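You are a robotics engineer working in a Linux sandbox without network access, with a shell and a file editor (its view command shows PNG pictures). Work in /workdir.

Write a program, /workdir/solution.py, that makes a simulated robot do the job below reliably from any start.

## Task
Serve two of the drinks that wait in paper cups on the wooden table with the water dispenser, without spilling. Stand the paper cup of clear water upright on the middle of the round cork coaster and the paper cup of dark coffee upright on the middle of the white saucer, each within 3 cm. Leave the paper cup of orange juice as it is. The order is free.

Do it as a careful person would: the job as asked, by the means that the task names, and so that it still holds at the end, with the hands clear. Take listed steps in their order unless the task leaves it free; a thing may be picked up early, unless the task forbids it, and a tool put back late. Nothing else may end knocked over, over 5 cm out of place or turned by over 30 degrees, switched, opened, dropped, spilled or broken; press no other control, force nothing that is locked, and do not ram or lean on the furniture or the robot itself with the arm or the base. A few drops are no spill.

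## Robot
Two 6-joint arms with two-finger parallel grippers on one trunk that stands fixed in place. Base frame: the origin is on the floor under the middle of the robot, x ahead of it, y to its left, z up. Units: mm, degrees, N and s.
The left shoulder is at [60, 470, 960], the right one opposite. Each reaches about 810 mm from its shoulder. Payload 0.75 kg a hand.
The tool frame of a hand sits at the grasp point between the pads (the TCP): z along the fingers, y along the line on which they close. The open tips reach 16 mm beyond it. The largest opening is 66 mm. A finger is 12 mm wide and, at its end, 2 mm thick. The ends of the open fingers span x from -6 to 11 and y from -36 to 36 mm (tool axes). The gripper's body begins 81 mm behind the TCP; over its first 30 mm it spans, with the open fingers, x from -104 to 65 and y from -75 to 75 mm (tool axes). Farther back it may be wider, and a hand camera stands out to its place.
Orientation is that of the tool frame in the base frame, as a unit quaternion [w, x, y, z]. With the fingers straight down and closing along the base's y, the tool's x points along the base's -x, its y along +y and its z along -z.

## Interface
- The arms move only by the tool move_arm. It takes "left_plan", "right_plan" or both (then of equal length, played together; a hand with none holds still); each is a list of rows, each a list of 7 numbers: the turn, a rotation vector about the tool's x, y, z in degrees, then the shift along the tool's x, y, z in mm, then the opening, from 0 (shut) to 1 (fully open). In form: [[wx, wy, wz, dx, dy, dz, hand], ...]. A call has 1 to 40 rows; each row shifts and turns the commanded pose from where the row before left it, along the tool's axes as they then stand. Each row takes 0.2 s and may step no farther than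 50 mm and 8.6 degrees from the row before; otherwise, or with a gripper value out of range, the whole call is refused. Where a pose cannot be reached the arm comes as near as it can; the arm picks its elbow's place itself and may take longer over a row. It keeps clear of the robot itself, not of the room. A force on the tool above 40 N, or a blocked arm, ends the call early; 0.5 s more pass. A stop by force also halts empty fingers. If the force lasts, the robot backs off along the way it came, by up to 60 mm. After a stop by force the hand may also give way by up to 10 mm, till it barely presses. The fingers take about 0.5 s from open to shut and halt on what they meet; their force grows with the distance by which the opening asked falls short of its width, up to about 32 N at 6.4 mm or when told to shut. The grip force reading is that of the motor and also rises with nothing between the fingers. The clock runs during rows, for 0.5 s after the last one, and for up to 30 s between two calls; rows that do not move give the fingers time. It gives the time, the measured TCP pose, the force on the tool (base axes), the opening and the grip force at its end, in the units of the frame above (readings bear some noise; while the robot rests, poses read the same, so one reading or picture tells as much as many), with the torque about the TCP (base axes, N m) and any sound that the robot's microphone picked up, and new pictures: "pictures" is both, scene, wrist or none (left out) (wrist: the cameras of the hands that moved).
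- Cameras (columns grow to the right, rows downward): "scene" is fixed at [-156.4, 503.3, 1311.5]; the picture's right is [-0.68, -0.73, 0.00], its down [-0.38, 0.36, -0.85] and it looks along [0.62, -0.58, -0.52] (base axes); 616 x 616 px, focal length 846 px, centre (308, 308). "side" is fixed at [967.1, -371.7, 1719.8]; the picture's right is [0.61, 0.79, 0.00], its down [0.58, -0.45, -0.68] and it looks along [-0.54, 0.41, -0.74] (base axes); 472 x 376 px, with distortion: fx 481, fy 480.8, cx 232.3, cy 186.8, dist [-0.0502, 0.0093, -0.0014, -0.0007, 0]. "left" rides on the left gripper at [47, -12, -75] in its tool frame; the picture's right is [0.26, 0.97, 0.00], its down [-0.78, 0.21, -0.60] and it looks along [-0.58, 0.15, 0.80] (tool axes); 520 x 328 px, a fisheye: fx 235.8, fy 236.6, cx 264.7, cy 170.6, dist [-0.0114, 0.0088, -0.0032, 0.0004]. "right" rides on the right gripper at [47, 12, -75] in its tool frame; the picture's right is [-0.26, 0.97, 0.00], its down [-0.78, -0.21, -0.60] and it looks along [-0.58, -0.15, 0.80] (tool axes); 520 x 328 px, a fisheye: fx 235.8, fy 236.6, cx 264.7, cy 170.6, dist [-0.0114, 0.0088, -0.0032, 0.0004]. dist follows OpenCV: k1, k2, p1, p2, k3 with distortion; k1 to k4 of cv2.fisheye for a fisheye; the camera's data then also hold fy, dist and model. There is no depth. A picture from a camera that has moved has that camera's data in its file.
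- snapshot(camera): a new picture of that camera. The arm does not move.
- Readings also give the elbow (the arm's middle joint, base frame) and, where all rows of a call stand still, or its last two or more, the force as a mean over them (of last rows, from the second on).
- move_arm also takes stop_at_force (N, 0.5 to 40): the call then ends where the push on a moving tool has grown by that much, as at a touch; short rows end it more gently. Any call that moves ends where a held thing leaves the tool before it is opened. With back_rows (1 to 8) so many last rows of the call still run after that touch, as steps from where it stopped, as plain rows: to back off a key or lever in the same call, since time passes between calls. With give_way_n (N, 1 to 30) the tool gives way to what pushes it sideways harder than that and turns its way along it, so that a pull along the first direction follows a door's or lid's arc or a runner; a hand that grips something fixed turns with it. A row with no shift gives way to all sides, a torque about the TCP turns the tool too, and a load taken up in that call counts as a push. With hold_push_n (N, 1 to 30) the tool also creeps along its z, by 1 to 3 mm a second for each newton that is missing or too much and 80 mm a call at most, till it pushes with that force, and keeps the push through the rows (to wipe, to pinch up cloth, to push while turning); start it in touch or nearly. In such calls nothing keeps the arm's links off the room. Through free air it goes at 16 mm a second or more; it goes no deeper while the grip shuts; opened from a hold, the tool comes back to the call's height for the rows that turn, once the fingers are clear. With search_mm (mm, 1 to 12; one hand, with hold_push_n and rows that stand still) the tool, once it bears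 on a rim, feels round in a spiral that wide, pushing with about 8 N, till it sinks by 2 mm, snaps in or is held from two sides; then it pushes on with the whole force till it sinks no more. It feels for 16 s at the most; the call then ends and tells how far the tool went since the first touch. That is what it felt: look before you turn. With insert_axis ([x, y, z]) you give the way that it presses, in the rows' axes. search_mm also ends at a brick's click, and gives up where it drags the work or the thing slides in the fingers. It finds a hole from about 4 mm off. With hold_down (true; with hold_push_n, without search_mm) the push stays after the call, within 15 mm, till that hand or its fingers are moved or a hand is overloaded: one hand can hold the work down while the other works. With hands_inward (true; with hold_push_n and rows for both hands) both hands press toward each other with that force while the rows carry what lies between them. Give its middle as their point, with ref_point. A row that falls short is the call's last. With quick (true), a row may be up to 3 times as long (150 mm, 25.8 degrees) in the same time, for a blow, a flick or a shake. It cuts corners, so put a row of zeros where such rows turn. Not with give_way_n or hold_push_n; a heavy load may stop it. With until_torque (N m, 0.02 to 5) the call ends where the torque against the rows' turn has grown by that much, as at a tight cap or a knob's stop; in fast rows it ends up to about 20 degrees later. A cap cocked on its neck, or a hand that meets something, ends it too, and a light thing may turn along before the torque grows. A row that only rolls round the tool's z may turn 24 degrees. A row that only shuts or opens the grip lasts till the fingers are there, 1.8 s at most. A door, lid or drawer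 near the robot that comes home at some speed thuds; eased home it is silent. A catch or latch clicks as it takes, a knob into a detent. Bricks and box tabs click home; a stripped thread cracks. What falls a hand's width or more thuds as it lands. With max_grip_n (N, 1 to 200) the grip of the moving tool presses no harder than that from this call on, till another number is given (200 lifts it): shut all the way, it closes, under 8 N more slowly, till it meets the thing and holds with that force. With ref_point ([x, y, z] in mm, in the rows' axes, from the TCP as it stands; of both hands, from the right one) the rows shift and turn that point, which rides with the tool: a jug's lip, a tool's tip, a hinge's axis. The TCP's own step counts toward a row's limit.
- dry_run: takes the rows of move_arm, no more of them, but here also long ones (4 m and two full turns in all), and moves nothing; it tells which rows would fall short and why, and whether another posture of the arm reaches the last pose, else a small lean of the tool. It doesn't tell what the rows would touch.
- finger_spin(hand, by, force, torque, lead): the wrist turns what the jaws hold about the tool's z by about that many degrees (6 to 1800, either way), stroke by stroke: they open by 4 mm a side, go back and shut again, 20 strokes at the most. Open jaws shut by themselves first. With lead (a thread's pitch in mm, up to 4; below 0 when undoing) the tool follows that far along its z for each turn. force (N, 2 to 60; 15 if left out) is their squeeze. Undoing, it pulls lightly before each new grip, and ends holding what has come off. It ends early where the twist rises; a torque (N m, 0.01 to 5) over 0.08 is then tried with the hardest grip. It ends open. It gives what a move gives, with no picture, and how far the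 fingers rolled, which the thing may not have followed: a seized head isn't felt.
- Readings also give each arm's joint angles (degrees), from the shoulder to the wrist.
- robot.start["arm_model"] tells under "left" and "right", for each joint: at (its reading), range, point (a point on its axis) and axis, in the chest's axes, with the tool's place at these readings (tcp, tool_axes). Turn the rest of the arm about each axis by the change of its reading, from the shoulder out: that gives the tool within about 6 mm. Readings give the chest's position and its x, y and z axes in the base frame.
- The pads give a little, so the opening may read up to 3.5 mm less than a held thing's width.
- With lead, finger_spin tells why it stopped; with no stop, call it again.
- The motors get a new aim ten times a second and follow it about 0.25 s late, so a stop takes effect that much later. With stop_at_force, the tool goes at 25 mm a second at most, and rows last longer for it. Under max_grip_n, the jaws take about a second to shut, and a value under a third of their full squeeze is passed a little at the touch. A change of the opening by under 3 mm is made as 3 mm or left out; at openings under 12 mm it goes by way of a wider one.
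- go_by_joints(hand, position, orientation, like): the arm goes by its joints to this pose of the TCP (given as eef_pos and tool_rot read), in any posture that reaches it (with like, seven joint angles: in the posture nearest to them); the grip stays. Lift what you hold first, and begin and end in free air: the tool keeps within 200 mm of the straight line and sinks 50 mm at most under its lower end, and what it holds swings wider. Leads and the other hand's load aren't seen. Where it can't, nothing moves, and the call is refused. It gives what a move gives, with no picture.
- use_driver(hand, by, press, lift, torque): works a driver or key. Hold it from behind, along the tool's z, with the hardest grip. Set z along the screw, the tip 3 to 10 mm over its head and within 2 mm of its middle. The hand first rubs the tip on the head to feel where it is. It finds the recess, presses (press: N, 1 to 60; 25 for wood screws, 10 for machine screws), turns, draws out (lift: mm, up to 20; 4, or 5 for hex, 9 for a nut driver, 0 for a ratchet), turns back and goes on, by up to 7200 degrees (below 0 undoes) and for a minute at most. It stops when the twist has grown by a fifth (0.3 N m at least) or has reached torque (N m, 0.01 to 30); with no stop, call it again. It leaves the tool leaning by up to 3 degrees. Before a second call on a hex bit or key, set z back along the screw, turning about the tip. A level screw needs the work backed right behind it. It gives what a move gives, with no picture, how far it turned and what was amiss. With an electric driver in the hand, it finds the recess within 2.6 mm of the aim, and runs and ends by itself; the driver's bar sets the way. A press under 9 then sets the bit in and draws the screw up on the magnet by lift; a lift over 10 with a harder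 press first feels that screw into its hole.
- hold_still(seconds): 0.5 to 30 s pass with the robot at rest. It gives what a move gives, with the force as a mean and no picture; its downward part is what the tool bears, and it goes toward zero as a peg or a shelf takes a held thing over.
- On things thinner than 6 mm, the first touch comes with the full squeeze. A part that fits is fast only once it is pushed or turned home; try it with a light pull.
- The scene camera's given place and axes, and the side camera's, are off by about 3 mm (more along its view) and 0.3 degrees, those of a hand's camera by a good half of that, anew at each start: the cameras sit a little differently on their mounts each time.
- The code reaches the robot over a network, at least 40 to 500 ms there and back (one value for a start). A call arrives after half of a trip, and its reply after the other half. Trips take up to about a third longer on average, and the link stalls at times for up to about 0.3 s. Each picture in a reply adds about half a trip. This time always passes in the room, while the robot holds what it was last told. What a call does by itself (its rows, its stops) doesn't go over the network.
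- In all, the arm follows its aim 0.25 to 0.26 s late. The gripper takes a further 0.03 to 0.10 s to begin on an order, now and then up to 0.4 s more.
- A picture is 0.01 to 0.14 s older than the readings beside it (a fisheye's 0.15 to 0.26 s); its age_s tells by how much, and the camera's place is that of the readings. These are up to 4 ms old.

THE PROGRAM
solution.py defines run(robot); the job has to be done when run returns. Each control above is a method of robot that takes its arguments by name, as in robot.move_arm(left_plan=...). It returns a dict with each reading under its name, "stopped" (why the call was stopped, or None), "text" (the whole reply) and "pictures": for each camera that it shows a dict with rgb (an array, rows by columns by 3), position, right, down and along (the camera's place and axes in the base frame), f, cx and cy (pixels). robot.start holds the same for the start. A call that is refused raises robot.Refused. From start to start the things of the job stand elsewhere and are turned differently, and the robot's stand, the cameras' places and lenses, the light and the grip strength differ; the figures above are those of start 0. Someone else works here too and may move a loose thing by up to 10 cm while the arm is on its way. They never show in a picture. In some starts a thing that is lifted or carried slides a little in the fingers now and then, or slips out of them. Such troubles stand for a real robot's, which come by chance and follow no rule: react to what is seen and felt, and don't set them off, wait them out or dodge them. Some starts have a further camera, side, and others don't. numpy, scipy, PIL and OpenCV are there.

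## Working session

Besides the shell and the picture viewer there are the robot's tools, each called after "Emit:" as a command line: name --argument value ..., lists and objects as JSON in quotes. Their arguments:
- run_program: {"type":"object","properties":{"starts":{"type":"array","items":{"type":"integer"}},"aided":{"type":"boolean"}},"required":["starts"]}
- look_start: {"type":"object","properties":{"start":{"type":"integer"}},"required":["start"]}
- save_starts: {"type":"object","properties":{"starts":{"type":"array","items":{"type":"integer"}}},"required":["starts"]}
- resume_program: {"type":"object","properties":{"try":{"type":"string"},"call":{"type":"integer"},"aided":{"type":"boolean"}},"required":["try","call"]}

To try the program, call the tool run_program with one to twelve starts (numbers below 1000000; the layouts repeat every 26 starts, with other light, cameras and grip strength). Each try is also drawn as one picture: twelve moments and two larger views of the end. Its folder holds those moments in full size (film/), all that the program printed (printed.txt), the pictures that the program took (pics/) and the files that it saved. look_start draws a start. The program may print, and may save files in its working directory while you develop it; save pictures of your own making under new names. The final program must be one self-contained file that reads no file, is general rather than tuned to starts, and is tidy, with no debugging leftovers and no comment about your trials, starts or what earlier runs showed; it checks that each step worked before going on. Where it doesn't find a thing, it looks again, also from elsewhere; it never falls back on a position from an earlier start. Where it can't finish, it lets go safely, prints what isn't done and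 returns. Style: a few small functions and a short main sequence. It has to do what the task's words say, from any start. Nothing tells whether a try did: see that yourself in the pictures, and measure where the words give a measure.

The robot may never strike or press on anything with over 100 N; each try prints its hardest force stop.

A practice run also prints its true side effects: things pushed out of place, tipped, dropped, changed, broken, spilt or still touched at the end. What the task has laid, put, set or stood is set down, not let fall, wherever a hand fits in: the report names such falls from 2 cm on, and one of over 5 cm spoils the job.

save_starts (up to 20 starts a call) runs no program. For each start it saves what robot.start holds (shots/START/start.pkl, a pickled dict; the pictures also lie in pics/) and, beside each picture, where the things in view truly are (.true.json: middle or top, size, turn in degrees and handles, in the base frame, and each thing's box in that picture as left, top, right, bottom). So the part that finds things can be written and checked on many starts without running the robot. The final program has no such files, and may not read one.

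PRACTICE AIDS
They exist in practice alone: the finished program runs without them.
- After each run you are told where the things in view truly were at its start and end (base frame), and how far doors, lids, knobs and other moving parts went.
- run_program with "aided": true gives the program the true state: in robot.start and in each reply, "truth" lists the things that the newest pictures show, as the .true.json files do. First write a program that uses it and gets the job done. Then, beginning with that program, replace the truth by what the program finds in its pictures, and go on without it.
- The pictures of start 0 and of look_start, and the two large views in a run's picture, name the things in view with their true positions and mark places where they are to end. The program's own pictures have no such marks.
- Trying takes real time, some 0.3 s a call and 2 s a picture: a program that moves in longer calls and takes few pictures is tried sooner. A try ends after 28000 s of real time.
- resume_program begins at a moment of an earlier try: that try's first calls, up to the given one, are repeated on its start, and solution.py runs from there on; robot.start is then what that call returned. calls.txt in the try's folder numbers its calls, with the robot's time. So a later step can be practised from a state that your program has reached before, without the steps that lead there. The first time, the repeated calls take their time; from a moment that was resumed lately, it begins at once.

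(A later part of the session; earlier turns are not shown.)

```bash
cd /workdir && sed -n 1,420p solution.py
```

```text
"""Serve the water on the cork coaster and the coffee on the saucer.

A cup's rim is wider than the jaws open, so a cup is taken by its tapered
body, from the side, with the fingers sloping down. Lengths are in mm.
"""
import contextlib
import copy
import heapq
import itertools
from collections import Counter, namedtuple

import cv2
import numpy as np
from scipy.spatial.transform import Rotation

UP = np.array([0.0, 0.0, 1.0])
AXES = ("right", "down", "along")                         # of a camera
TABLE = 750.0
FOOT_R, WALL_R, RIM_R, RIM_H = 25.0, 34.3, 35.0, 78.5     # the paper cup
TAPER = (WALL_R - FOOT_R) / RIM_H
SEAT_H = 6.0                                              # coaster's top, saucer's well
GOALS = {"coffee": "saucer", "water": "coaster"}
KINDS = {"saucer": "saucer", "coaster": "coaster", "water": "cup", "coffee": "cup", "juice": "cup"}
# Round edges: radius, height over the table, and the mix of log R, G, B that is higher inside.
EDGES = {"saucer": (75.0, 19.0, [-1.0, 0, 3.5]),
         "coaster": (50.0, SEAT_H, [10.0, -9.0, 0]),
         "cup": (36.5, RIM_H, [0, 0, 3.0])}
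AREA = np.stack(np.meshgrid(np.arange(150, 860, 2.0), np.arange(-400, 640, 2.0)), -1)


class Trouble(Exception):
    """A step did not work out."""


def unit(v):
    return v / (np.linalg.norm(v, axis=-1, keepdims=True) + 1e-9)


def dist(a, b):
    return np.linalg.norm(np.asarray(a)[..., :2] - np.asarray(b)[..., :2], axis=-1)


def at_height(xy, z):
    return np.concatenate([xy, np.full(np.shape(xy)[:-1], z)[..., None]], -1)


def circle(n):
    a = np.linspace(0, 2 * np.pi, n, endpoint=False)
    return np.stack([np.cos(a), np.sin(a), 0 * a], -1)


# ---------------------------------------------------------------- seeing

def project(cam, points):
    """Pixels of base-frame points."""
    x, y, z = ((points - cam["position"]) @ cam[k] for k in AXES)
    if cam.get("model") == "fisheye":
        r = np.hypot(x, y) + 1e-9
        t = np.arctan2(r, z)
        gain = t * np.polyval([*cam["dist"][::-1], 1], t * t) / r
        a, b = x * gain, y * gain
    else:
        k1, k2, p1, p2, k3 = cam.get("dist", np.zeros(5))
        a, b = (np.clip(v / np.maximum(z, 1), -1, 1) for v in (x, y))
        r2 = a * a + b * b
        gain = np.polyval([k3, k2, k1, 1], r2)
        a, b = (a * gain + 2 * p1 * a * b + p2 * (r2 + 2 * a * a),
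                b * gain + 2 * p2 * a * b + p1 * (r2 + 2 * b * b))
    return np.stack([cam["cx"] + cam["f"] * a, cam["cy"] + cam.get("fy", cam["f"]) * b], -1)


def sampler(cam, blur=0.7):
    """A function from base-frame points to their log colours, NaN outside the picture."""
    image = np.log(cv2.GaussianBlur(cam["rgb"].astype(np.float32), (0, 0), blur) + 8)

    def colours(points):
        pixels = project(cam, points).astype(np.float32)
        return cv2.remap(image, np.atleast_3d(pixels.T).T, None, cv2.INTER_LINEAR,
                         borderValue=(np.nan,) * 3).reshape(points.shape)
    return colours


def support(contrast):
    """Mean evidence along an outline, up to 1; no single point counts for much."""
    return np.tanh(np.nan_to_num(contrast).clip(-0.2)).mean(-1)


def cup_score(cam, colours, foot, axis, reach=1.0):
    """How well cups (rows of foot and axis) match the bright rim, dark foot and two sides."""
    foot, axis = foot[:, None], axis[:, None]
    eye = cam["position"] - foot
    eye_h = (eye * axis).sum(-1, keepdims=True)
    near = unit(eye - eye_h * axis)
    pixel = reach * np.linalg.norm(eye, axis=-1, keepdims=True) / cam["f"]
    limb = np.arccos(np.clip((FOOT_R + TAPER * eye_h) / (eye * near).sum(-1, keepdims=True), -1, 1))

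    def arc(angle, radius, height):
        out = np.cos(angle) * near + np.sin(angle) * np.cross(axis, near)
        points = foot + radius * out + height * axis
        across = unit(np.cross(np.cross(axis, out), points - cam["position"]))
        return points, out, across

    half = np.where(eye_h > RIM_H + 3, np.pi, 1.3)
    points, _, across = arc(np.linspace(-1, 1, 48, endpoint=False)[:, None] * half, RIM_R, RIM_H)
    step = across * np.maximum(2.3 * reach, 2 * pixel)
    rim = colours(points) - np.maximum(colours(points + step), colours(points - step))
    points, _, across = arc(np.linspace(-0.9, 0.9, 20)[:, None] * limb, FOOT_R, 0)
    step = 1.2 * pixel * across * np.sign((across * (points - foot - 40 * axis)).sum(-1, keepdims=True))
    base = colours(points + step) - colours(points - step)
    height = np.tile(np.linspace(5, 70, 14), 2)[:, None]
    points, out, _ = arc(np.repeat([-1, 1], 14)[:, None] * limb, FOOT_R + TAPER * height, height)
    sides = colours(points + 1.2 * pixel * out) - colours(points - 1.2 * pixel * out)
    return (0.4 * support(4 * rim[..., 2]) + 0.3 * support(2 * base.mean(-1))
            + 0.3 * support(2 * np.linalg.norm(sides, axis=-1)))


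def disc_score(colours, kind, foot):
    """How well coasters or saucers (rows of foot) match their round edge."""
    radius, height, mix = EDGES[kind]
    centre = foot[:, None] + height * UP
    step = colours(centre + (radius - 3.5) * circle(60)) - colours(centre + (radius + 3.5) * circle(60))
    return support(np.minimum(step @ mix, 10 * step[..., 0 if kind == "coaster" else 2] + 1))


def climb(score, start, spread, rounds=12, n=200):
    """(score, parameters) at the maximum of score(rows of parameters), by the cross-entropy method."""
    rng = np.random.default_rng(0)
    mean, cov = np.array(start, float), np.diag(np.square(spread, dtype=float))
    for _ in range(rounds):
        tries = rng.multivariate_normal(mean, cov, n)
        best = tries[np.argsort(-score(tries))[:n // 10]]
        cov = 0.3 * cov + 0.7 * (best - mean).T @ (best - mean) / len(best)
        mean = best.mean(0)
    return float(score(mean[None])[0]), mean


def round_edges(colours, kind, count):
    """The likeliest places of such a round edge, from a top view of its plane."""
    radius, height, mix = EDGES[kind]
    view = colours(at_height(AREA, TABLE + height)) @ np.float32(mix)
    slope = np.nan_to_num(np.stack(np.gradient(cv2.GaussianBlur(view, (0, 0), 0.7))[::-1]))
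    slope /= np.linalg.norm(slope, axis=0) + 0.2
    offsets = 2 * np.mgrid[-42:43, -42:43][::-1]
    length = np.linalg.norm(offsets, axis=0) + 1e-9
    kernels = -offsets / length * np.exp(-0.5 * ((length - radius) / 1.5) ** 2)
    votes = sum(cv2.filter2D(s, -1, k) for s, k in zip(slope, kernels))
    peaks = votes == cv2.dilate(votes, np.ones((21, 21)))
    return AREA[peaks][np.argsort(-votes[peaks])[:count]]


def find(cam, kind, hints=()):
    """(score, foot) of each thing of this kind that the picture may show, best first."""
    colours = sampler(cam, 1.2 if kind == "coaster" else 0.8)
    spread = [3, 3, 3 if cam.get("model") == "fisheye" and kind == "cup" else 0.1]

    def score(feet):
        return cup_score(cam, colours, feet, UP[None]) if kind == "cup" else disc_score(colours, kind, feet)
    places = [*round_edges(colours, kind, 6 if kind == "cup" else 3), *hints]
    return sorted((climb(score, [*xy, TABLE], spread, 8, 100) for xy in places), key=lambda f: -f[0])


def drink(cam, foot):
    """What a cup holds, by the colours in its mouth against its white rim; None if unclear."""
    colours = sampler(cam)
    mouth = foot + RIM_H * UP
    rim = colours(mouth + RIM_R * circle(48))
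    if np.isnan(rim).mean() > 0.5:
        return None
    inside = colours(np.concatenate([mouth + r * circle(2 * r) for r in range(4, 31, 3)]))
    inside -= np.nanmedian(rim, axis=0)
    warmth, light = inside[:, 0] - inside[:, 2], inside.mean(1)
    if ((warmth > 0.6) & (inside[:, 0] > -0.8)).mean() > 0.1:
        return "juice"
    if ((warmth > 0.05) & (light < -0.9)).mean() > 0.035:
        return "coffee"
    return "water" if ((warmth < -0.06) & (light > -1.1)).mean() > 0.35 else None


def find_juice(cam):
    """(score, place) of the largest bright orange patch at the height of a cup's mouth."""
    red, green, blue = np.moveaxis(sampler(cam)(at_height(AREA, TABLE + RIM_H - 10)), -1, 0)
    share = cv2.GaussianBlur(np.float32((red - blue > 1.1) & (green - blue > 0.65) & (red > 4)), (0, 0), 8)
    return share.max(), AREA.reshape(-1, 2)[share.argmax()]


def grid(*ranges):
    return np.stack(np.meshgrid(*ranges), -1).reshape(-1, len(ranges))


def fit_cup(cam, foot, reach):
    """(score, foot, axis) of the cup that a close picture shows within reach of this foot."""
    middle = foot + 40 * UP
    along = unit(middle - cam["position"])
    across = unit(np.cross(along, UP))

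    def cups(rows):
        axis = unit(UP + at_height(np.radians(rows[:, 3:]), 0.0))
        return middle + rows[:, :3] @ [across, np.cross(across, along), along] - 40 * axis, axis
    rough, fine = sampler(cam, 1.6), sampler(cam)
    steps = np.arange(-reach, reach + 1, 3.0)
    rows = grid(steps, steps, np.array([-1, 0, 1]) * min(reach, 15), [0], [0])
    best = rows[cup_score(cam, rough, *cups(rows), 1.8).argmax()]
    _, best = climb(lambda r: cup_score(cam, rough, *cups(r), 1.5), best, [2, 2, 6, 4, 4], 8, 300)
    score, best = climb(lambda r: cup_score(cam, fine, *cups(r)), best, [1, 1, 2, 1.5, 1.5], 12, 300)
    feet, axes = cups(best[None])
    return score, feet[0], axes[0]


def fit_disc(cam, kind, foot, reach):
    """(score, foot) of the coaster or saucer that a close picture shows within reach of this foot."""
    colours = sampler(cam, 1.2)
    steps = np.arange(-reach, reach + 1, 3.0)
    rows = foot + grid(steps, steps, [-8, -4, 0, 4, 8])
    best = rows[disc_score(colours, kind, rows).argmax()]
    return climb(lambda r: disc_score(colours, kind, r), best, [2, 2, 2])


def slipped(first, now, foot, pinch, pads):
    """Where a held cup's foot and mouth have got to, with the hand as it stood in its first picture.

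    The print on its wall tells how far it has slid along its axis and swung about the line of the pads.
    """
    near = unit(at_height((first["position"] - foot)[:2], 0.0))
    angle, height = grid(np.linspace(-0.5, 0.5, 17), np.arange(2, 66, 1.5)).T[..., None]
    out = np.cos(angle) * near + np.sin(angle) * np.cross(UP, near)
    wall = foot + (FOOT_R + TAPER * height) * out + height * UP

    def moved(points, rows):
        swings = Rotation.from_rotvec(-rows[:, 1:] * pads, degrees=True).as_matrix()
        return pinch + (points - pinch + rows[:, :1, None] * UP) @ swings

    def pattern(colours):
        light = colours.mean(-1)
        return unit(np.nan_to_num(light - np.nanmean(light, -1, keepdims=True)))

    def matcher(drop):
        """Scores rows of slide and swing, blind to bright spots under this many pixels wide."""
        images = (cv2.morphologyEx(cam["rgb"], cv2.MORPH_OPEN, np.ones((drop, drop))) for cam in (first, now))
        before, after = (sampler({**first, "rgb": image}, 1) for image in images)
        return lambda rows: pattern(after(moved(wall, rows))) @ pattern(before(wall))
    rows = grid(np.arange(-33, 13, 1.5), np.arange(-36, 25, 4.0))
    _, best = climb(matcher(1), rows[matcher(11)(rows).argmax()], [1, 2], 10, 100)
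    return moved(np.array([foot, foot + RIM_H * UP]), best[None])[0]


# ---------------------------------------------------------------- keeping track

SURE = {"saucer": 0.55, "coaster": 0.56, "cup": 0.45}      # scores that show a thing in a new place
LIKELY = 0.35                                              # and in its old place
SERVED = 24.0                                              # from the middle of the coaster or saucer, at most


def floor(things, spots):
    """Height of what a cup stands on at each spot."""
    seated = [dist(spots, things[goal]) < EDGES[goal][0] for goal in GOALS.values() if goal in things]
    return TABLE + SEAT_H * np.any(seated, axis=0)


def unserved(things):
    """The cups that are not known to stand in their places."""
    return [cup for cup, goal in GOALS.items()
            if {cup, goal} - set(things) or dist(things[cup], things[goal]) > SERVED]


class Table:
    """Where the things stand, in the scene camera's measure."""

    def __init__(self, robot):
        self.robot = robot
        self.fixed = [name for name in ("scene", "side") if name in robot.start["pictures"]]
        self.things, self.places, self.shifts, self.setbacks = {}, [], {}, Counter()

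    def sightings(self, cam, shift):
        """Where a picture shows each thing; one that is known can't have gone far."""
        seen = {}
        for kind in EDGES:
            known = {name: xy - shift for name, xy in self.things.items() if KINDS[name] == kind}
            for score, foot in find(cam, kind, known.values()):
                name = next((name for name in known if dist(known[name], foot) < 25), None)
                if not name and score > SURE[kind]:
                    name = drink(cam, foot) if kind == "cup" else kind
                if name and score > LIKELY and dist(known.get(name, foot), foot) < 150:
                    if kind == "cup" and cam.get("model") != "fisheye":
                        eye = cam["position"] - foot
                        foot = foot + eye / eye[2] * (floor(self.things, foot[:2] + shift) - TABLE)
                    seen.setdefault(name, foot[:2])
        score, xy = find_juice(cam)
        if score > 0.18:
            seen.setdefault("juice", xy)
        return seen

    def look(self, cameras, held=None):
        """Take new pictures, the earlier cameras counting first; gives the names seen, or hidden by their cups."""
        fresh = {}
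        for camera in cameras:
            shift = self.shifts.get(camera, np.zeros(2))
            seen = self.sightings(self.robot.snapshot(camera=camera)["pictures"][camera], shift)
            seen.pop(held, None)
            common = [fresh[name] - seen[name] for name in seen if name in fresh]
            if len(common) > 1:
                shift = self.shifts[camera] = np.median(common, axis=0)
            for name, xy in seen.items():
                rivals = [fresh[other] for other in fresh if KINDS[other] == KINDS[name]]
                if all(dist(xy + shift, rival) > 60 for rival in rivals):
                    fresh.setdefault(name, xy + shift)
        self.things.update(fresh)
        self.places += fresh.values()
        return {*fresh, *(GOALS[cup] for cup in GOALS if cup in fresh and cup not in unserved(self.things))}

    def changed(self, held=None):
        """Whether the fixed cameras show that something has been moved."""
        before = dict(self.things)
        return any(dist(self.things[name], before[name]) > (40 if name == "juice" else 14)
                   for name in self.look(self.fixed, held) & set(before))


# ---------------------------------------------------------------- planning

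GRASP_H = 47.0                   # over the cup's foot: above its centre of mass, so that it hangs upright
ENTRY_H = 37.0                   # open fingers come and go down here; higher up they would wedge
PITCHES = (34.0, 39.0, 44.0)     # slope of the fingers; flatter clears the rim better
STANDOFF = 170.0                 # back along the fingers, where a hand is above all cups
TRUNK_X, TRUNK_Z = 170.0, 850.0  # front and top of the robot's own platform
# The open hand as spheres in the tool frame: x, y, z, radius.
HAND = np.array([[x, side * y, z, r] for side in (-1, 1) for x, y, z, r in [
    (2, 35, 8, 8), (2, 41, -15, 14), (2, 50, -40, 21), (2, 54, -62, 24), (0, 52, -92, 27),
    (0, 18, -92, 28), (50, 10, -80, 16), (0, 0, -135, 34), (0, 0, -185, 36)]], float)
Move = namedtuple("Move", "cup hand pitch to")


def finger_axis(shoulder, points, pitch):
    """Direction of the fingers at these points; they always point away from the shoulder."""
    ahead = unit(at_height(points[..., :2] - shoulder, 0.0))
    return np.cos(np.radians(pitch)) * ahead - np.sin(np.radians(pitch)) * UP


def gaps(shoulder, pitch, path, cups):
    """Least gap along paths of the grasp point (..., steps, 3): to the cups, to the trunk."""
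    z = finger_axis(shoulder, path, pitch)
    y = unit(np.cross(UP, z))
    balls = path[..., None, :] + HAND[:, :3] @ np.stack([np.cross(y, z), y, z], -2)

    def gap(beside, top):
        over = (balls[..., 2] - top).clip(0)
        return (np.where(over > 0, np.hypot(beside.clip(0), over), beside) - HAND[:, 3]).min((-1, -2))
    to_cups = np.full(path.shape[:-2], np.inf)
    for cup in cups:
        to_cups = np.minimum(to_cups, gap(dist(balls, cup) - 37, TABLE + 86))
    return to_cups, gap(balls[..., 0] - TRUNK_X, TRUNK_Z)


def other_cups(things, cup):
    return [xy for name, xy in things.items() if name != cup and KINDS[name] == "cup"]


def access_cost(things, cup, shoulder, pitch, spots):
    """Cost of bringing the hand to a cup on each spot and away again; inf where it can't."""
    grasp = at_height(spots, floor(things, spots) + ENTRY_H)[:, None]
    path = grasp - np.linspace(0, STANDOFF, 9)[:, None] * finger_axis(shoulder, grasp, pitch)
    to_cups, to_trunk = gaps(shoulder, pitch, path, other_cups(things, cup))
    slack = 755 - 1.7 * (pitch - PITCHES[0]) - dist(spots, shoulder)
    cost = ((30 - to_cups).clip(0) / 18) ** 2 + ((20 - to_trunk).clip(0) / 20) ** 2 + ((55 - slack).clip(0) / 25) ** 2
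    return np.where((to_cups > 2) & (to_trunk > -20) & (slack > 0), cost, np.inf)


def carry_gap(things, cup, shoulder, pitch, spots):
    """Least gap to the other cups on a low, straight carry to each spot."""
    line = things[cup] + np.linspace(0, 1, 14)[:, None] * (spots[:, None] - things[cup])
    others = other_cups(things, cup)
    to_cups, _ = gaps(shoulder, pitch, at_height(line, TABLE + GRASP_H + 15), others)
    return np.min([to_cups] + [dist(line, xy).min(-1) - 74 for xy in others], axis=0)


def free_spots(things, cup, places):
    """Bare places for a cup to wait, between places where things were seen to stand."""
    hull = cv2.convexHull(np.float32(0.92 * np.array(places) + 0.08 * np.mean(places, axis=0)))
    spots = np.array([xy for xy in AREA[::10, ::10].reshape(-1, 2)
                      if cv2.pointPolygonTest(hull, xy.tolist(), False) >= 0]).reshape(-1, 2)
    for name, xy in things.items():
        if name != cup:
            spots = spots[dist(spots, xy) > {"saucer": 125, "coaster": 92, "juice": 125}.get(name, 105)]
    return spots


def options(table, things, shoulders, held):
    """(cost, move) of the moves that can be made now; with held, only those of that cup and grasp."""
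    for cup in [held.cup] if held else GOALS:
        nudges = np.concatenate([r * circle(8)[:, :2] for r in (0, 6, 12, 17)])
        spots = np.concatenate([things[GOALS[cup]] + nudges, free_spots(things, cup, table.places)])
        base = 1 + dist(spots, things[cup]) / 1000
        base[:len(nudges)] += dist(nudges, [0, 0]) / 10
        best = {}
        for hand, pitch in [(held.hand, held.pitch)] if held else itertools.product(shoulders, PITCHES):
            args = things, cup, shoulders[hand], pitch
            cost = base + access_cost(*args, spots) + (pitch - PITCHES[0]) / 20 + table.setbacks[cup, hand, pitch]
            cost += 0 if held else access_cost(*args, things[cup][None])
            cost += 2 * np.clip((22 - carry_gap(*args, spots)) / 14, 0, 1)
            for i in [cost[:len(nudges)].argmin(), *range(len(nudges), len(spots))]:
                key = max(i, len(nudges) - 1)
                if cost[i] < best.get(key, [np.inf])[0]:
                    best[key] = cost[i], Move(cup, hand, pitch, spots[i])
        yield from best.values()


def plan(table, shoulders, held=None):
    """The cheapest list of moves found (by A*) that serves both cups, or None."""
    count, visited = itertools.count(), set()
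    queue = [(0, next(count), 0, table.things, [])]
    while queue and len(visited) < 200:
        _, _, spent, state, moves = heapq.heappop(queue)
        if not unserved(state) and (moves or not held):
            return moves
        key = tuple(np.ravel([state[cup] for cup in GOALS]))
        if key not in visited:
            visited.add(key)
            for cost, move in options(table, state, shoulders, None if moves else held):
                after = {**state, move.cup: move.to}
                guess = spent + cost + 1.6 * len(unserved(after))
                heapq.heappush(queue, (guess, next(count), spent + cost, after, moves + [move]))
    return next((moves for *_, state, moves in sorted(queue) if not unserved(state)), None)
```

```bash
cd /workdir && sed -n 420,840p solution.py
```

```text
    return next((moves for *_, state, moves in sorted(queue) if not unserved(state)), None)


# ---------------------------------------------------------------- moving

FAST, SLOW, GENTLE = 45.0, 14.0, 8.0      # mm a row: in free air, near things, with a drink
OVERHEAD = 950.0                          # a height at which a hand passes over everything
PARK = (10, 370)                          # degrees inward and mm from the shoulder
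LOOKOUTS = ((30, 450), (50, 520))
STRETCHED = 680.0                         # from here out, the joints' friction can read as a push
DROOP = 14.0                              # by which a hand sinks when it starts back up, at a middling reach
CLEARED = 44.0                            # back along the fingers, where they are past a cup's rim
SHALLOW = 4.5                             # short of the cup's axis, where it hangs straightest
TOUCH_N, GRIP_N = 3.0, 5.5                # the jaws overshoot as they meet the cup, and it is frail
CLEAR = 25.0                              # of a carried cup over what it passes
BRIMMING = 19.0                           # degrees of lean at which a drink nears the rim


class Hand:
    """One arm. Its fingers point away from the shoulder, which keeps the wrist from flipping."""

    def __init__(self, robot, name):
        self.robot, self.name, self.grip = robot, name, 1.0
        self.pitch, self.yaw = 90.0, 0.0  # of the fingers: down from level, and aside from the arm's plane
        self.shoulder = np.add(robot.start["arm_model"][name]["point"][1], robot.start["chest position"])[:2]
        self.leans = []                   # the true vertical as its camera saw it, in the facing frame
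        self.foot = None                  # of the cup at hand, in the hand's own measure
        self.read(robot.start, True)

    def read(self, reply, command_too):
        """Note the readings; after a call that ended early, the command is where the hand is."""
        self.at, self.opening = np.array(reply[self.name + "_eef_pos"]), reply[self.name + "_opening"]
        if command_too:
            self.aim = self.at
            self.command = self.at, Rotation.from_quat(np.roll(reply[self.name + "_tool_rot"], -1))

    def facing(self, point):
        """The frame with x level, the way the fingers head at this point, and z up."""
        x, y = point[:2] - self.shoulder
        return Rotation.from_rotvec((np.arctan2(y, x) + np.radians(self.yaw)) * UP)

    def levelling(self):
        """The turn from the hand's read attitude to its true one, in the facing frame."""
        return Rotation.from_rotvec(np.cross(np.median(self.leans or [UP], axis=0), UP))

    def attitude(self):
        """The attitude, in the facing frame, that truly gives the fingers their slope and level pads."""
        roll, tip, _ = self.levelling().as_rotvec(degrees=True)
        roll /= np.cos(np.radians(self.pitch))
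        return Rotation.from_euler("YZ", [90 + self.pitch - tip, -roll], degrees=True)

    def rows(self, aim, speed, rest):
        """Rows that take the commanded pose there on a straight line, easing in and out."""
        start, first = self.aim, self.facing(self.aim).inv() * self.command[1]
        swing = (first.inv() * self.attitude()).as_rotvec()
        angle = np.linalg.norm(swing) + (self.facing(aim) * self.facing(start).inv()).magnitude()
        count = min(int(1.6 * max(np.linalg.norm(aim - start), 430 * angle) / speed) + 2, 40 - rest)
        rows = []
        for share in [*(1 - np.cos(np.linspace(0, np.pi, count + 1)[1:])) / 2] + [1] * rest:
            point = start + share * (aim - start)
            turn = self.facing(point) * first * Rotation.from_rotvec(share * swing)
            into_tool = self.command[1].inv()
            step = (into_tool * turn).as_rotvec(degrees=True), into_tool.apply(point - self.command[0])
            rows.append([*np.concatenate(step).tolist(), self.grip])
            self.aim, self.command = point, (point, turn)
        return rows

    def move(self, aim, speed=SLOW, rest=1, **options):
        """Command this place; a call that ends early in free air is taken up again."""
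        droop = np.clip(self.aim[2] - self.at[2], 0, 25) * UP
        for tries_left in (2, 1, 0):
            reply = self.robot.move_arm(**{self.name + "_plan": self.rows(aim, speed, rest)}, **options)
            stopped, short = reply["stopped"], "short by" in reply["text"]
            self.read(reply, stopped or short)
            if stopped:
                self.aim = self.at + droop        # a stop slackens the command; the hand must not sink
                if not tries_left or dist(self.at, self.shoulder) < STRETCHED or "force" not in stopped:
                    raise Trouble(f"the {self.name} arm was {stopped}")
            elif not short:
                return

    def steer(self, target, speed=SLOW):
        """Move by what the readings lack, since the soft joints trail their command."""
        self.move(self.aim + target - self.at, speed)

    def close(self):
        """Touch the cup lightly, then firm the grip."""
        self.grip = 0.0
        self.move(self.aim, rest=16, max_grip_n=TOUCH_N)
        self.move(self.aim, rest=4, max_grip_n=GRIP_N)
        if not 25 < self.opening < 62:
            raise Trouble("the fingers did not get hold of the cup")

    def open(self):
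        """Open little by little, so that a cup that leans settles softly."""
        while self.grip < 1:
            self.grip = min(1.0, max(self.grip, max(self.opening, 48) / 66) + 0.05)
            self.move(self.aim)

    def hover(self, inward, radius):
        """Wait high over the table, fingers down."""
        heading = np.radians(inward) * -np.sign(self.shoulder[1])
        aim = at_height(self.shoulder + radius * np.array([np.cos(heading), np.sin(heading)]), OVERHEAD + 30)
        if np.linalg.norm(aim - self.aim) < 1:
            return
        self.leans, self.pitch, self.yaw = [], 80.0, 0.0
        turn = self.facing(aim) * self.attitude()
        try:
            reply = self.robot.go_by_joints(hand=self.name, position=aim.tolist(), like=[0, 0, 0, 100, 0, 65, 0],
                                            orientation=np.roll(turn.as_quat(), 1).tolist())
        except self.robot.Refused:
            return self.move(aim, FAST)
        self.aim, self.command = aim, (aim, turn)
        self.read(reply, reply["stopped"])

    def view(self):
        """A picture of the hand's camera, its pose turned level about the grasp point."""
        cam = self.robot.snapshot(camera=self.name)["pictures"][self.name]
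        level = self.facing(self.at) * self.levelling() * self.facing(self.at).inv()
        return {**cam, **{axis: level.apply(cam[axis]) for axis in AXES},
                "position": self.at + level.apply(cam["position"] - self.at)}

    def sight_cup(self, reach, level=False):
        """Find the cup at hand anew, within reach of where it was; its axis tells the true vertical."""
        score, foot, axis = fit_cup(self.view(), self.foot, reach)
        if score < (0.45 if reach > 10 else 0.3):
            raise Trouble("the cup is not where it was")
        unlevel = (self.facing(self.at) * self.levelling()).inv()
        middle = unlevel.apply(foot + 40 * axis - self.at)
        self.leans += [unlevel.apply(axis)] * level
        self.foot = self.at + (self.facing(self.at) * self.levelling()).apply(middle) - 40 * UP

    def station(self, height, back=0.0, foot=None):
        """The grasp point at this height on the cup, drawn back so far along the fingers."""
        foot = self.foot if foot is None else foot
        slope = np.radians(self.pitch)
        return foot + self.facing(foot).apply([-SHALLOW - back * np.cos(slope), 0, height + back * np.sin(slope)])

    def swing_clear(self, foot, first, *further):
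        """Aim the fingers aside till the arm passes these stations clear of the trunk; gives whether it does."""
        for self.yaw in -np.sign(self.shoulder[1]) * np.arange(0, 41, 8):
            ghost = copy.copy(self)
            rows = ghost.rows(self.station(*first, foot), FAST, 0)
            rows += [row for station in further for row in ghost.rows(self.station(*station, foot), SLOW, 0)]
            if "robot's body" not in self.robot.dry_run(**{self.name + "_plan": rows})["text"]:
                return True
        return False

    def at_cup(self):
        """Whether the fingers are still round the cup."""
        return self.foot is not None and np.linalg.norm(self.at - self.station(ENTRY_H)) < CLEARED

    def thread(self, back, lead=0.0):
        """Centre the open fingers on the cup where they are near it, and slide them to this far back."""
        for _ in range(3 if back < 45 else 0):
            aside = self.facing(self.at).inv().apply(self.foot - self.at)[1]
            if abs(aside) > 1.5:
                self.steer(self.at + self.facing(self.at).apply([0, aside, 0]))
        self.steer(self.station(ENTRY_H + lead, back))


class Hold:
    """A cup in a hand, watched for sliding and swinging."""

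    def __init__(self, hand, place):
        self.hand, self.pitch, self.first, self.pinch = hand, hand.pitch, hand.view(), hand.at
        self.first_foot, self.hang, self.lean = hand.foot, hand.foot, 0.0
        self.pads = hand.facing(hand.at).apply([0, 1, 0])
        self.error = hand.facing(hand.at).inv().apply(hand.foot - place)

    def own(self, xy, z):
        """A place of the table in the hand's own measure."""
        return at_height(xy, z) + self.hand.facing(xy).apply(self.error)

    def place(self):
        """The place of the table that the cup's foot is at."""
        return self.hand.foot - self.hand.facing(self.hand.at).apply(self.error)

    def check(self):
        """See how the cup now hangs in the fingers; gives the picture."""
        hand = self.hand
        if hand.opening < 25:
            hand.foot = None
            raise Trouble("the cup slipped out of the fingers")
        cam = hand.view()
        ends = slipped(self.first, cam, self.first_foot, self.pinch, self.pads)
        then, now = (np.array([view[axis] for axis in AXES]) for view in (self.first, cam))
        hand.foot, mouth = hand.at + (ends - self.pinch) @ then.T @ now
        self.hang, self.lean = ends[0], np.degrees(hand.facing(hand.at).inv().apply(mouth - hand.foot)[0] / RIM_H)
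        return cam

    def level(self):
        """Slope the fingers so that a cup that has swung comes upright again with the next move."""
        if abs(self.lean) > 4:
            self.hand.pitch = np.clip(self.hand.pitch - self.lean, self.pitch - 4, self.pitch + 26)

    def bring(self, xy, up=0.0):
        """Move the cup over this place of the table, and up by so much; if it has tipped far, right it at once."""
        try:
            self.hand.steer(self.hand.at + self.own(xy, self.place()[2] + up) - self.hand.foot, GENTLE)
        finally:
            self.check()
        if self.lean < -BRIMMING:
            self.level()
            self.hand.move(self.hand.aim, FAST)
            self.check()

    def line_up(self, xy, ground):
        """Bring the cup over this place, the hand swung so that it can get down there clear of the trunk."""
        foot = self.own(xy, ground)
        clear = self.hand.swing_clear(foot - [5, 0, 0], (GRASP_H - 2, 0))
        self.error = self.hand.facing(xy).inv().apply(foot - at_height(xy, ground))
        if not clear:
            raise Trouble("the hand can't get down there")
        self.bring(xy)

    def rise(self, height):
        """Lift the cup till its foot is about this high over the table."""
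        xy = self.place()[:2]
        for _ in range(6):
            lack = TABLE + height - self.place()[2]
            if lack < 3:
                return
            self.bring(xy, lack)
        raise Trouble("the cup does not rise")


# ---------------------------------------------------------------- the job

def survey(table, hands):
    """Clear the view and find everything, from elsewhere if need be."""
    for hand in hands.values():
        hand.hover(*PARK)
    wanted = {*GOALS, *GOALS.values()} if table.things else set(KINDS)
    wanted -= table.look(table.fixed)
    for hand in hands.values():
        for lookout in (PARK, *LOOKOUTS):
            if wanted:
                hand.hover(*lookout)
                wanted -= table.look([*table.fixed, hand.name])
        hand.hover(*PARK)
    if wanted - {"juice"}:
        raise Trouble("can't find the " + " or the ".join(sorted(wanted)))


def approach(hand, table):
    """Slide the open fingers round the cup, low down, steering by the hand's camera."""
    hand.move(at_height(hand.station(ENTRY_H, STANDOFF)[:2], OVERHEAD), FAST)
    hand.move(hand.station(ENTRY_H, STANDOFF))
    for back, reach in ((120, 48), (80, 15), (45, 9), (22, 6), (0, 6)):
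        if back in (120, 45) and table.changed():
            raise Trouble("something has been moved")
        hand.sight_cup(reach, level=True)
        if back == 120:
            hand.swing_clear(hand.foot, (ENTRY_H, back), (ENTRY_H - 8, 12), (ENTRY_H, 0))
        hand.thread(back)


def pick(hand, table, move):
    """Take the cup gently. The fingers creep up to the grasp from below: sticky joints don't reverse well."""
    xy = table.things[move.cup]
    place = hand.foot = at_height(xy, floor(table.things, xy))
    hand.pitch = move.pitch
    approach(hand, table)
    hand.sight_cup(6)
    for leeway in (3.5, 5, 8):
        for _ in range(5):
            if hand.at[2] < hand.station(GRASP_H)[2] - 2:
                hand.steer(hand.station(GRASP_H), GENTLE)
        hand.sight_cup(6)
        if np.linalg.norm(hand.station(GRASP_H) - hand.at) < leeway:
            hand.close()
            return Hold(hand, place)
        hand.steer(hand.station(ENTRY_H))
        hand.thread(0)
    raise Trouble("the fingers did not get round the cup")


def carry_height(things, move, shoulder, end):
    """How high the cup's foot has to be on its way to this place."""
    if carry_gap(things, move.cup, shoulder, move.pitch, end[None])[0] < 8:
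        return RIM_H + SEAT_H + CLEAR
    over_saucer = dist(np.linspace(things[move.cup], end), things["saucer"]).min() < 125
    return CLEAR + (EDGES["saucer"][1] if over_saucer else SEAT_H)


def carry(hold, table, move, shoulders):
    """Carry the cup low and in short legs, minding moved things; gives the move as it ended."""
    for _ in range(12):
        here = table.things[move.cup] = hold.place()[:2]
        left = dist(here, move.to)
        end = here + (move.to - here) / max(1, np.ceil(left / 110))
        hold.rise(carry_height(table.things, move, hold.hand.shoulder, end))
        hold.level()
        hold.line_up(end, floor(table.things, end))
        table.things[move.cup] = hold.place()[:2]
        if table.changed(move.cup):
            moves = plan(table, shoulders, move)
            if not moves:
                raise Trouble("something has been moved into the way")
            move = moves[0]
        elif left <= 110:
            return move
    raise Trouble("the cup does not get there")


def sight_goal(hold, table, cup):
    """Make sure that the coaster or saucer is under the cup, and correct the hand's measure by it."""
    goal = GOALS[cup]
    guess = hold.own(table.things[goal], TABLE)
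    score, seen = fit_disc(hold.check(), goal, guess, 36)
    ahead, aside, _ = hold.hand.facing(guess).inv().apply(seen - guess)
    if score > 0.25:
        hold.error += [ahead - np.clip(ahead, -5, 5), aside, 0]       # the camera judges range less well
    elif goal not in table.look(table.fixed, cup):
        raise Trouble(f"the {goal} is not where it was")


def set_down(hold, xy, ground):
    """Lower the cup till it is seen to stand: it then shifts in the fingers, other than downward."""
    hanging, gap = [hold.hang], hold.place()[2] - ground
    for _ in range(16):
        if gap > 14:
            hold.level()
            del hanging[:-1]
        hold.bring(xy, -np.clip(0.6 * (gap - 4), 3, 40))
        gap, shift = hold.place()[2] - ground, hold.hang - hanging[-2:][0]
        if shift[2] < -1:
            hanging.clear()
        elif np.linalg.norm(shift) > 1.3 and gap < 5 or shift[2] > 1.5 and gap < 16 or gap < -15:
            return
        elif shift[2] > 4:
            raise Trouble("the cup meets something on its way down")
        hanging.append(hold.hang)
    if gap > 8:
        raise Trouble("the cup does not come down")


def deliver(hold, table, move, shoulders):
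    """Take the held cup to its place and stand it down."""
    move = carry(hold, table, move, shoulders)
    if dist(move.to, table.things[GOALS[move.cup]]) < SERVED:
        sight_goal(hold, table, move.cup)
    table.things[move.cup], ground = move.to, floor(table.things, move.to)
    hold.line_up(move.to, ground)
    set_down(hold, move.to, ground)


def shift_cup(hand, table, move, shoulders):
    """One planned move; if it fails on the way, the cup goes back to where it stood."""
    way_back = move._replace(to=table.things[move.cup])
    hold = pick(hand, table, move)
    try:
        deliver(hold, table, move, shoulders)
    except Trouble:
        if hand.opening > 25:
            try:
                deliver(hold, table, way_back, shoulders)
            except Trouble:
                set_down(hold, hold.place()[:2], floor(table.things, hold.place()))
        raise


def back_off(hand):
    """Draw the open fingers off the cup, low down; where the trunk is in the way, swing round the cup first."""
    hand.steer(hand.station(ENTRY_H + 5), GENTLE)
    hand.swing_clear(hand.foot, (ENTRY_H, 0), (ENTRY_H - 8, 12), (ENTRY_H - 8, 80))
    droop, lowest = DROOP * (dist(hand.at, hand.shoulder) / 580) ** 2, hand.aim[2]
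    for back in (0, 14, 30, 55, 55, 60, 60):
        with contextlib.suppress(Trouble):
            hand.sight_cup(9)
        if not hand.at_cup():
            hand.yaw = 0.0
            return hand.thread(80)
        hand.thread(back, np.clip(droop + lowest - hand.aim[2], 0, droop) * (back == 14))
    raise Trouble(f"the {hand.name} hand can't get clear of the cup")


def withdraw(hand, pitch):
    """Let go and take the hand away, back along its fingers and then up."""
    hand.open()
    hand.pitch = pitch
    if hand.at_cup():
        back_off(hand)
    back = max(0.0, STANDOFF - (hand.at[2] - TABLE - ENTRY_H) / np.sin(np.radians(hand.pitch)))
    hand.move(hand.aim - back * finger_axis(hand.shoulder, hand.aim, hand.pitch))
    hand.move(at_height(hand.aim[:2], OVERHEAD), FAST)


def serve(table, hands):
    """Look, plan and make one move at a time, till a look shows both cups served."""
    shoulders = {name: hand.shoulder for name, hand in hands.items()}
    survey(table, hands)
    for _ in range(12):
        moves = plan(table, shoulders)
        if not moves:
            return
        move = moves[0]
        try:
            shift_cup(hands[move.hand], table, move, shoulders)
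        except Trouble as trouble:
            print(f"Moving the {move.cup}: {trouble}.")
            table.setbacks[move[:3]] += 0.4
        withdraw(hands[move.hand], move.pitch)
        survey(table, hands)


def run(robot):
    table = Table(robot)
    try:
        serve(table, {name: Hand(robot, name) for name in ("left", "right")})
    except (Trouble, robot.Refused) as trouble:
        print(f"Giving up: {trouble}.")
    for cup, goal in GOALS.items():
        served = cup not in unserved(table.things)
        print(f"The {cup} is on the {goal}." if served else f"Not done: the {cup} is not on the {goal}.")
```

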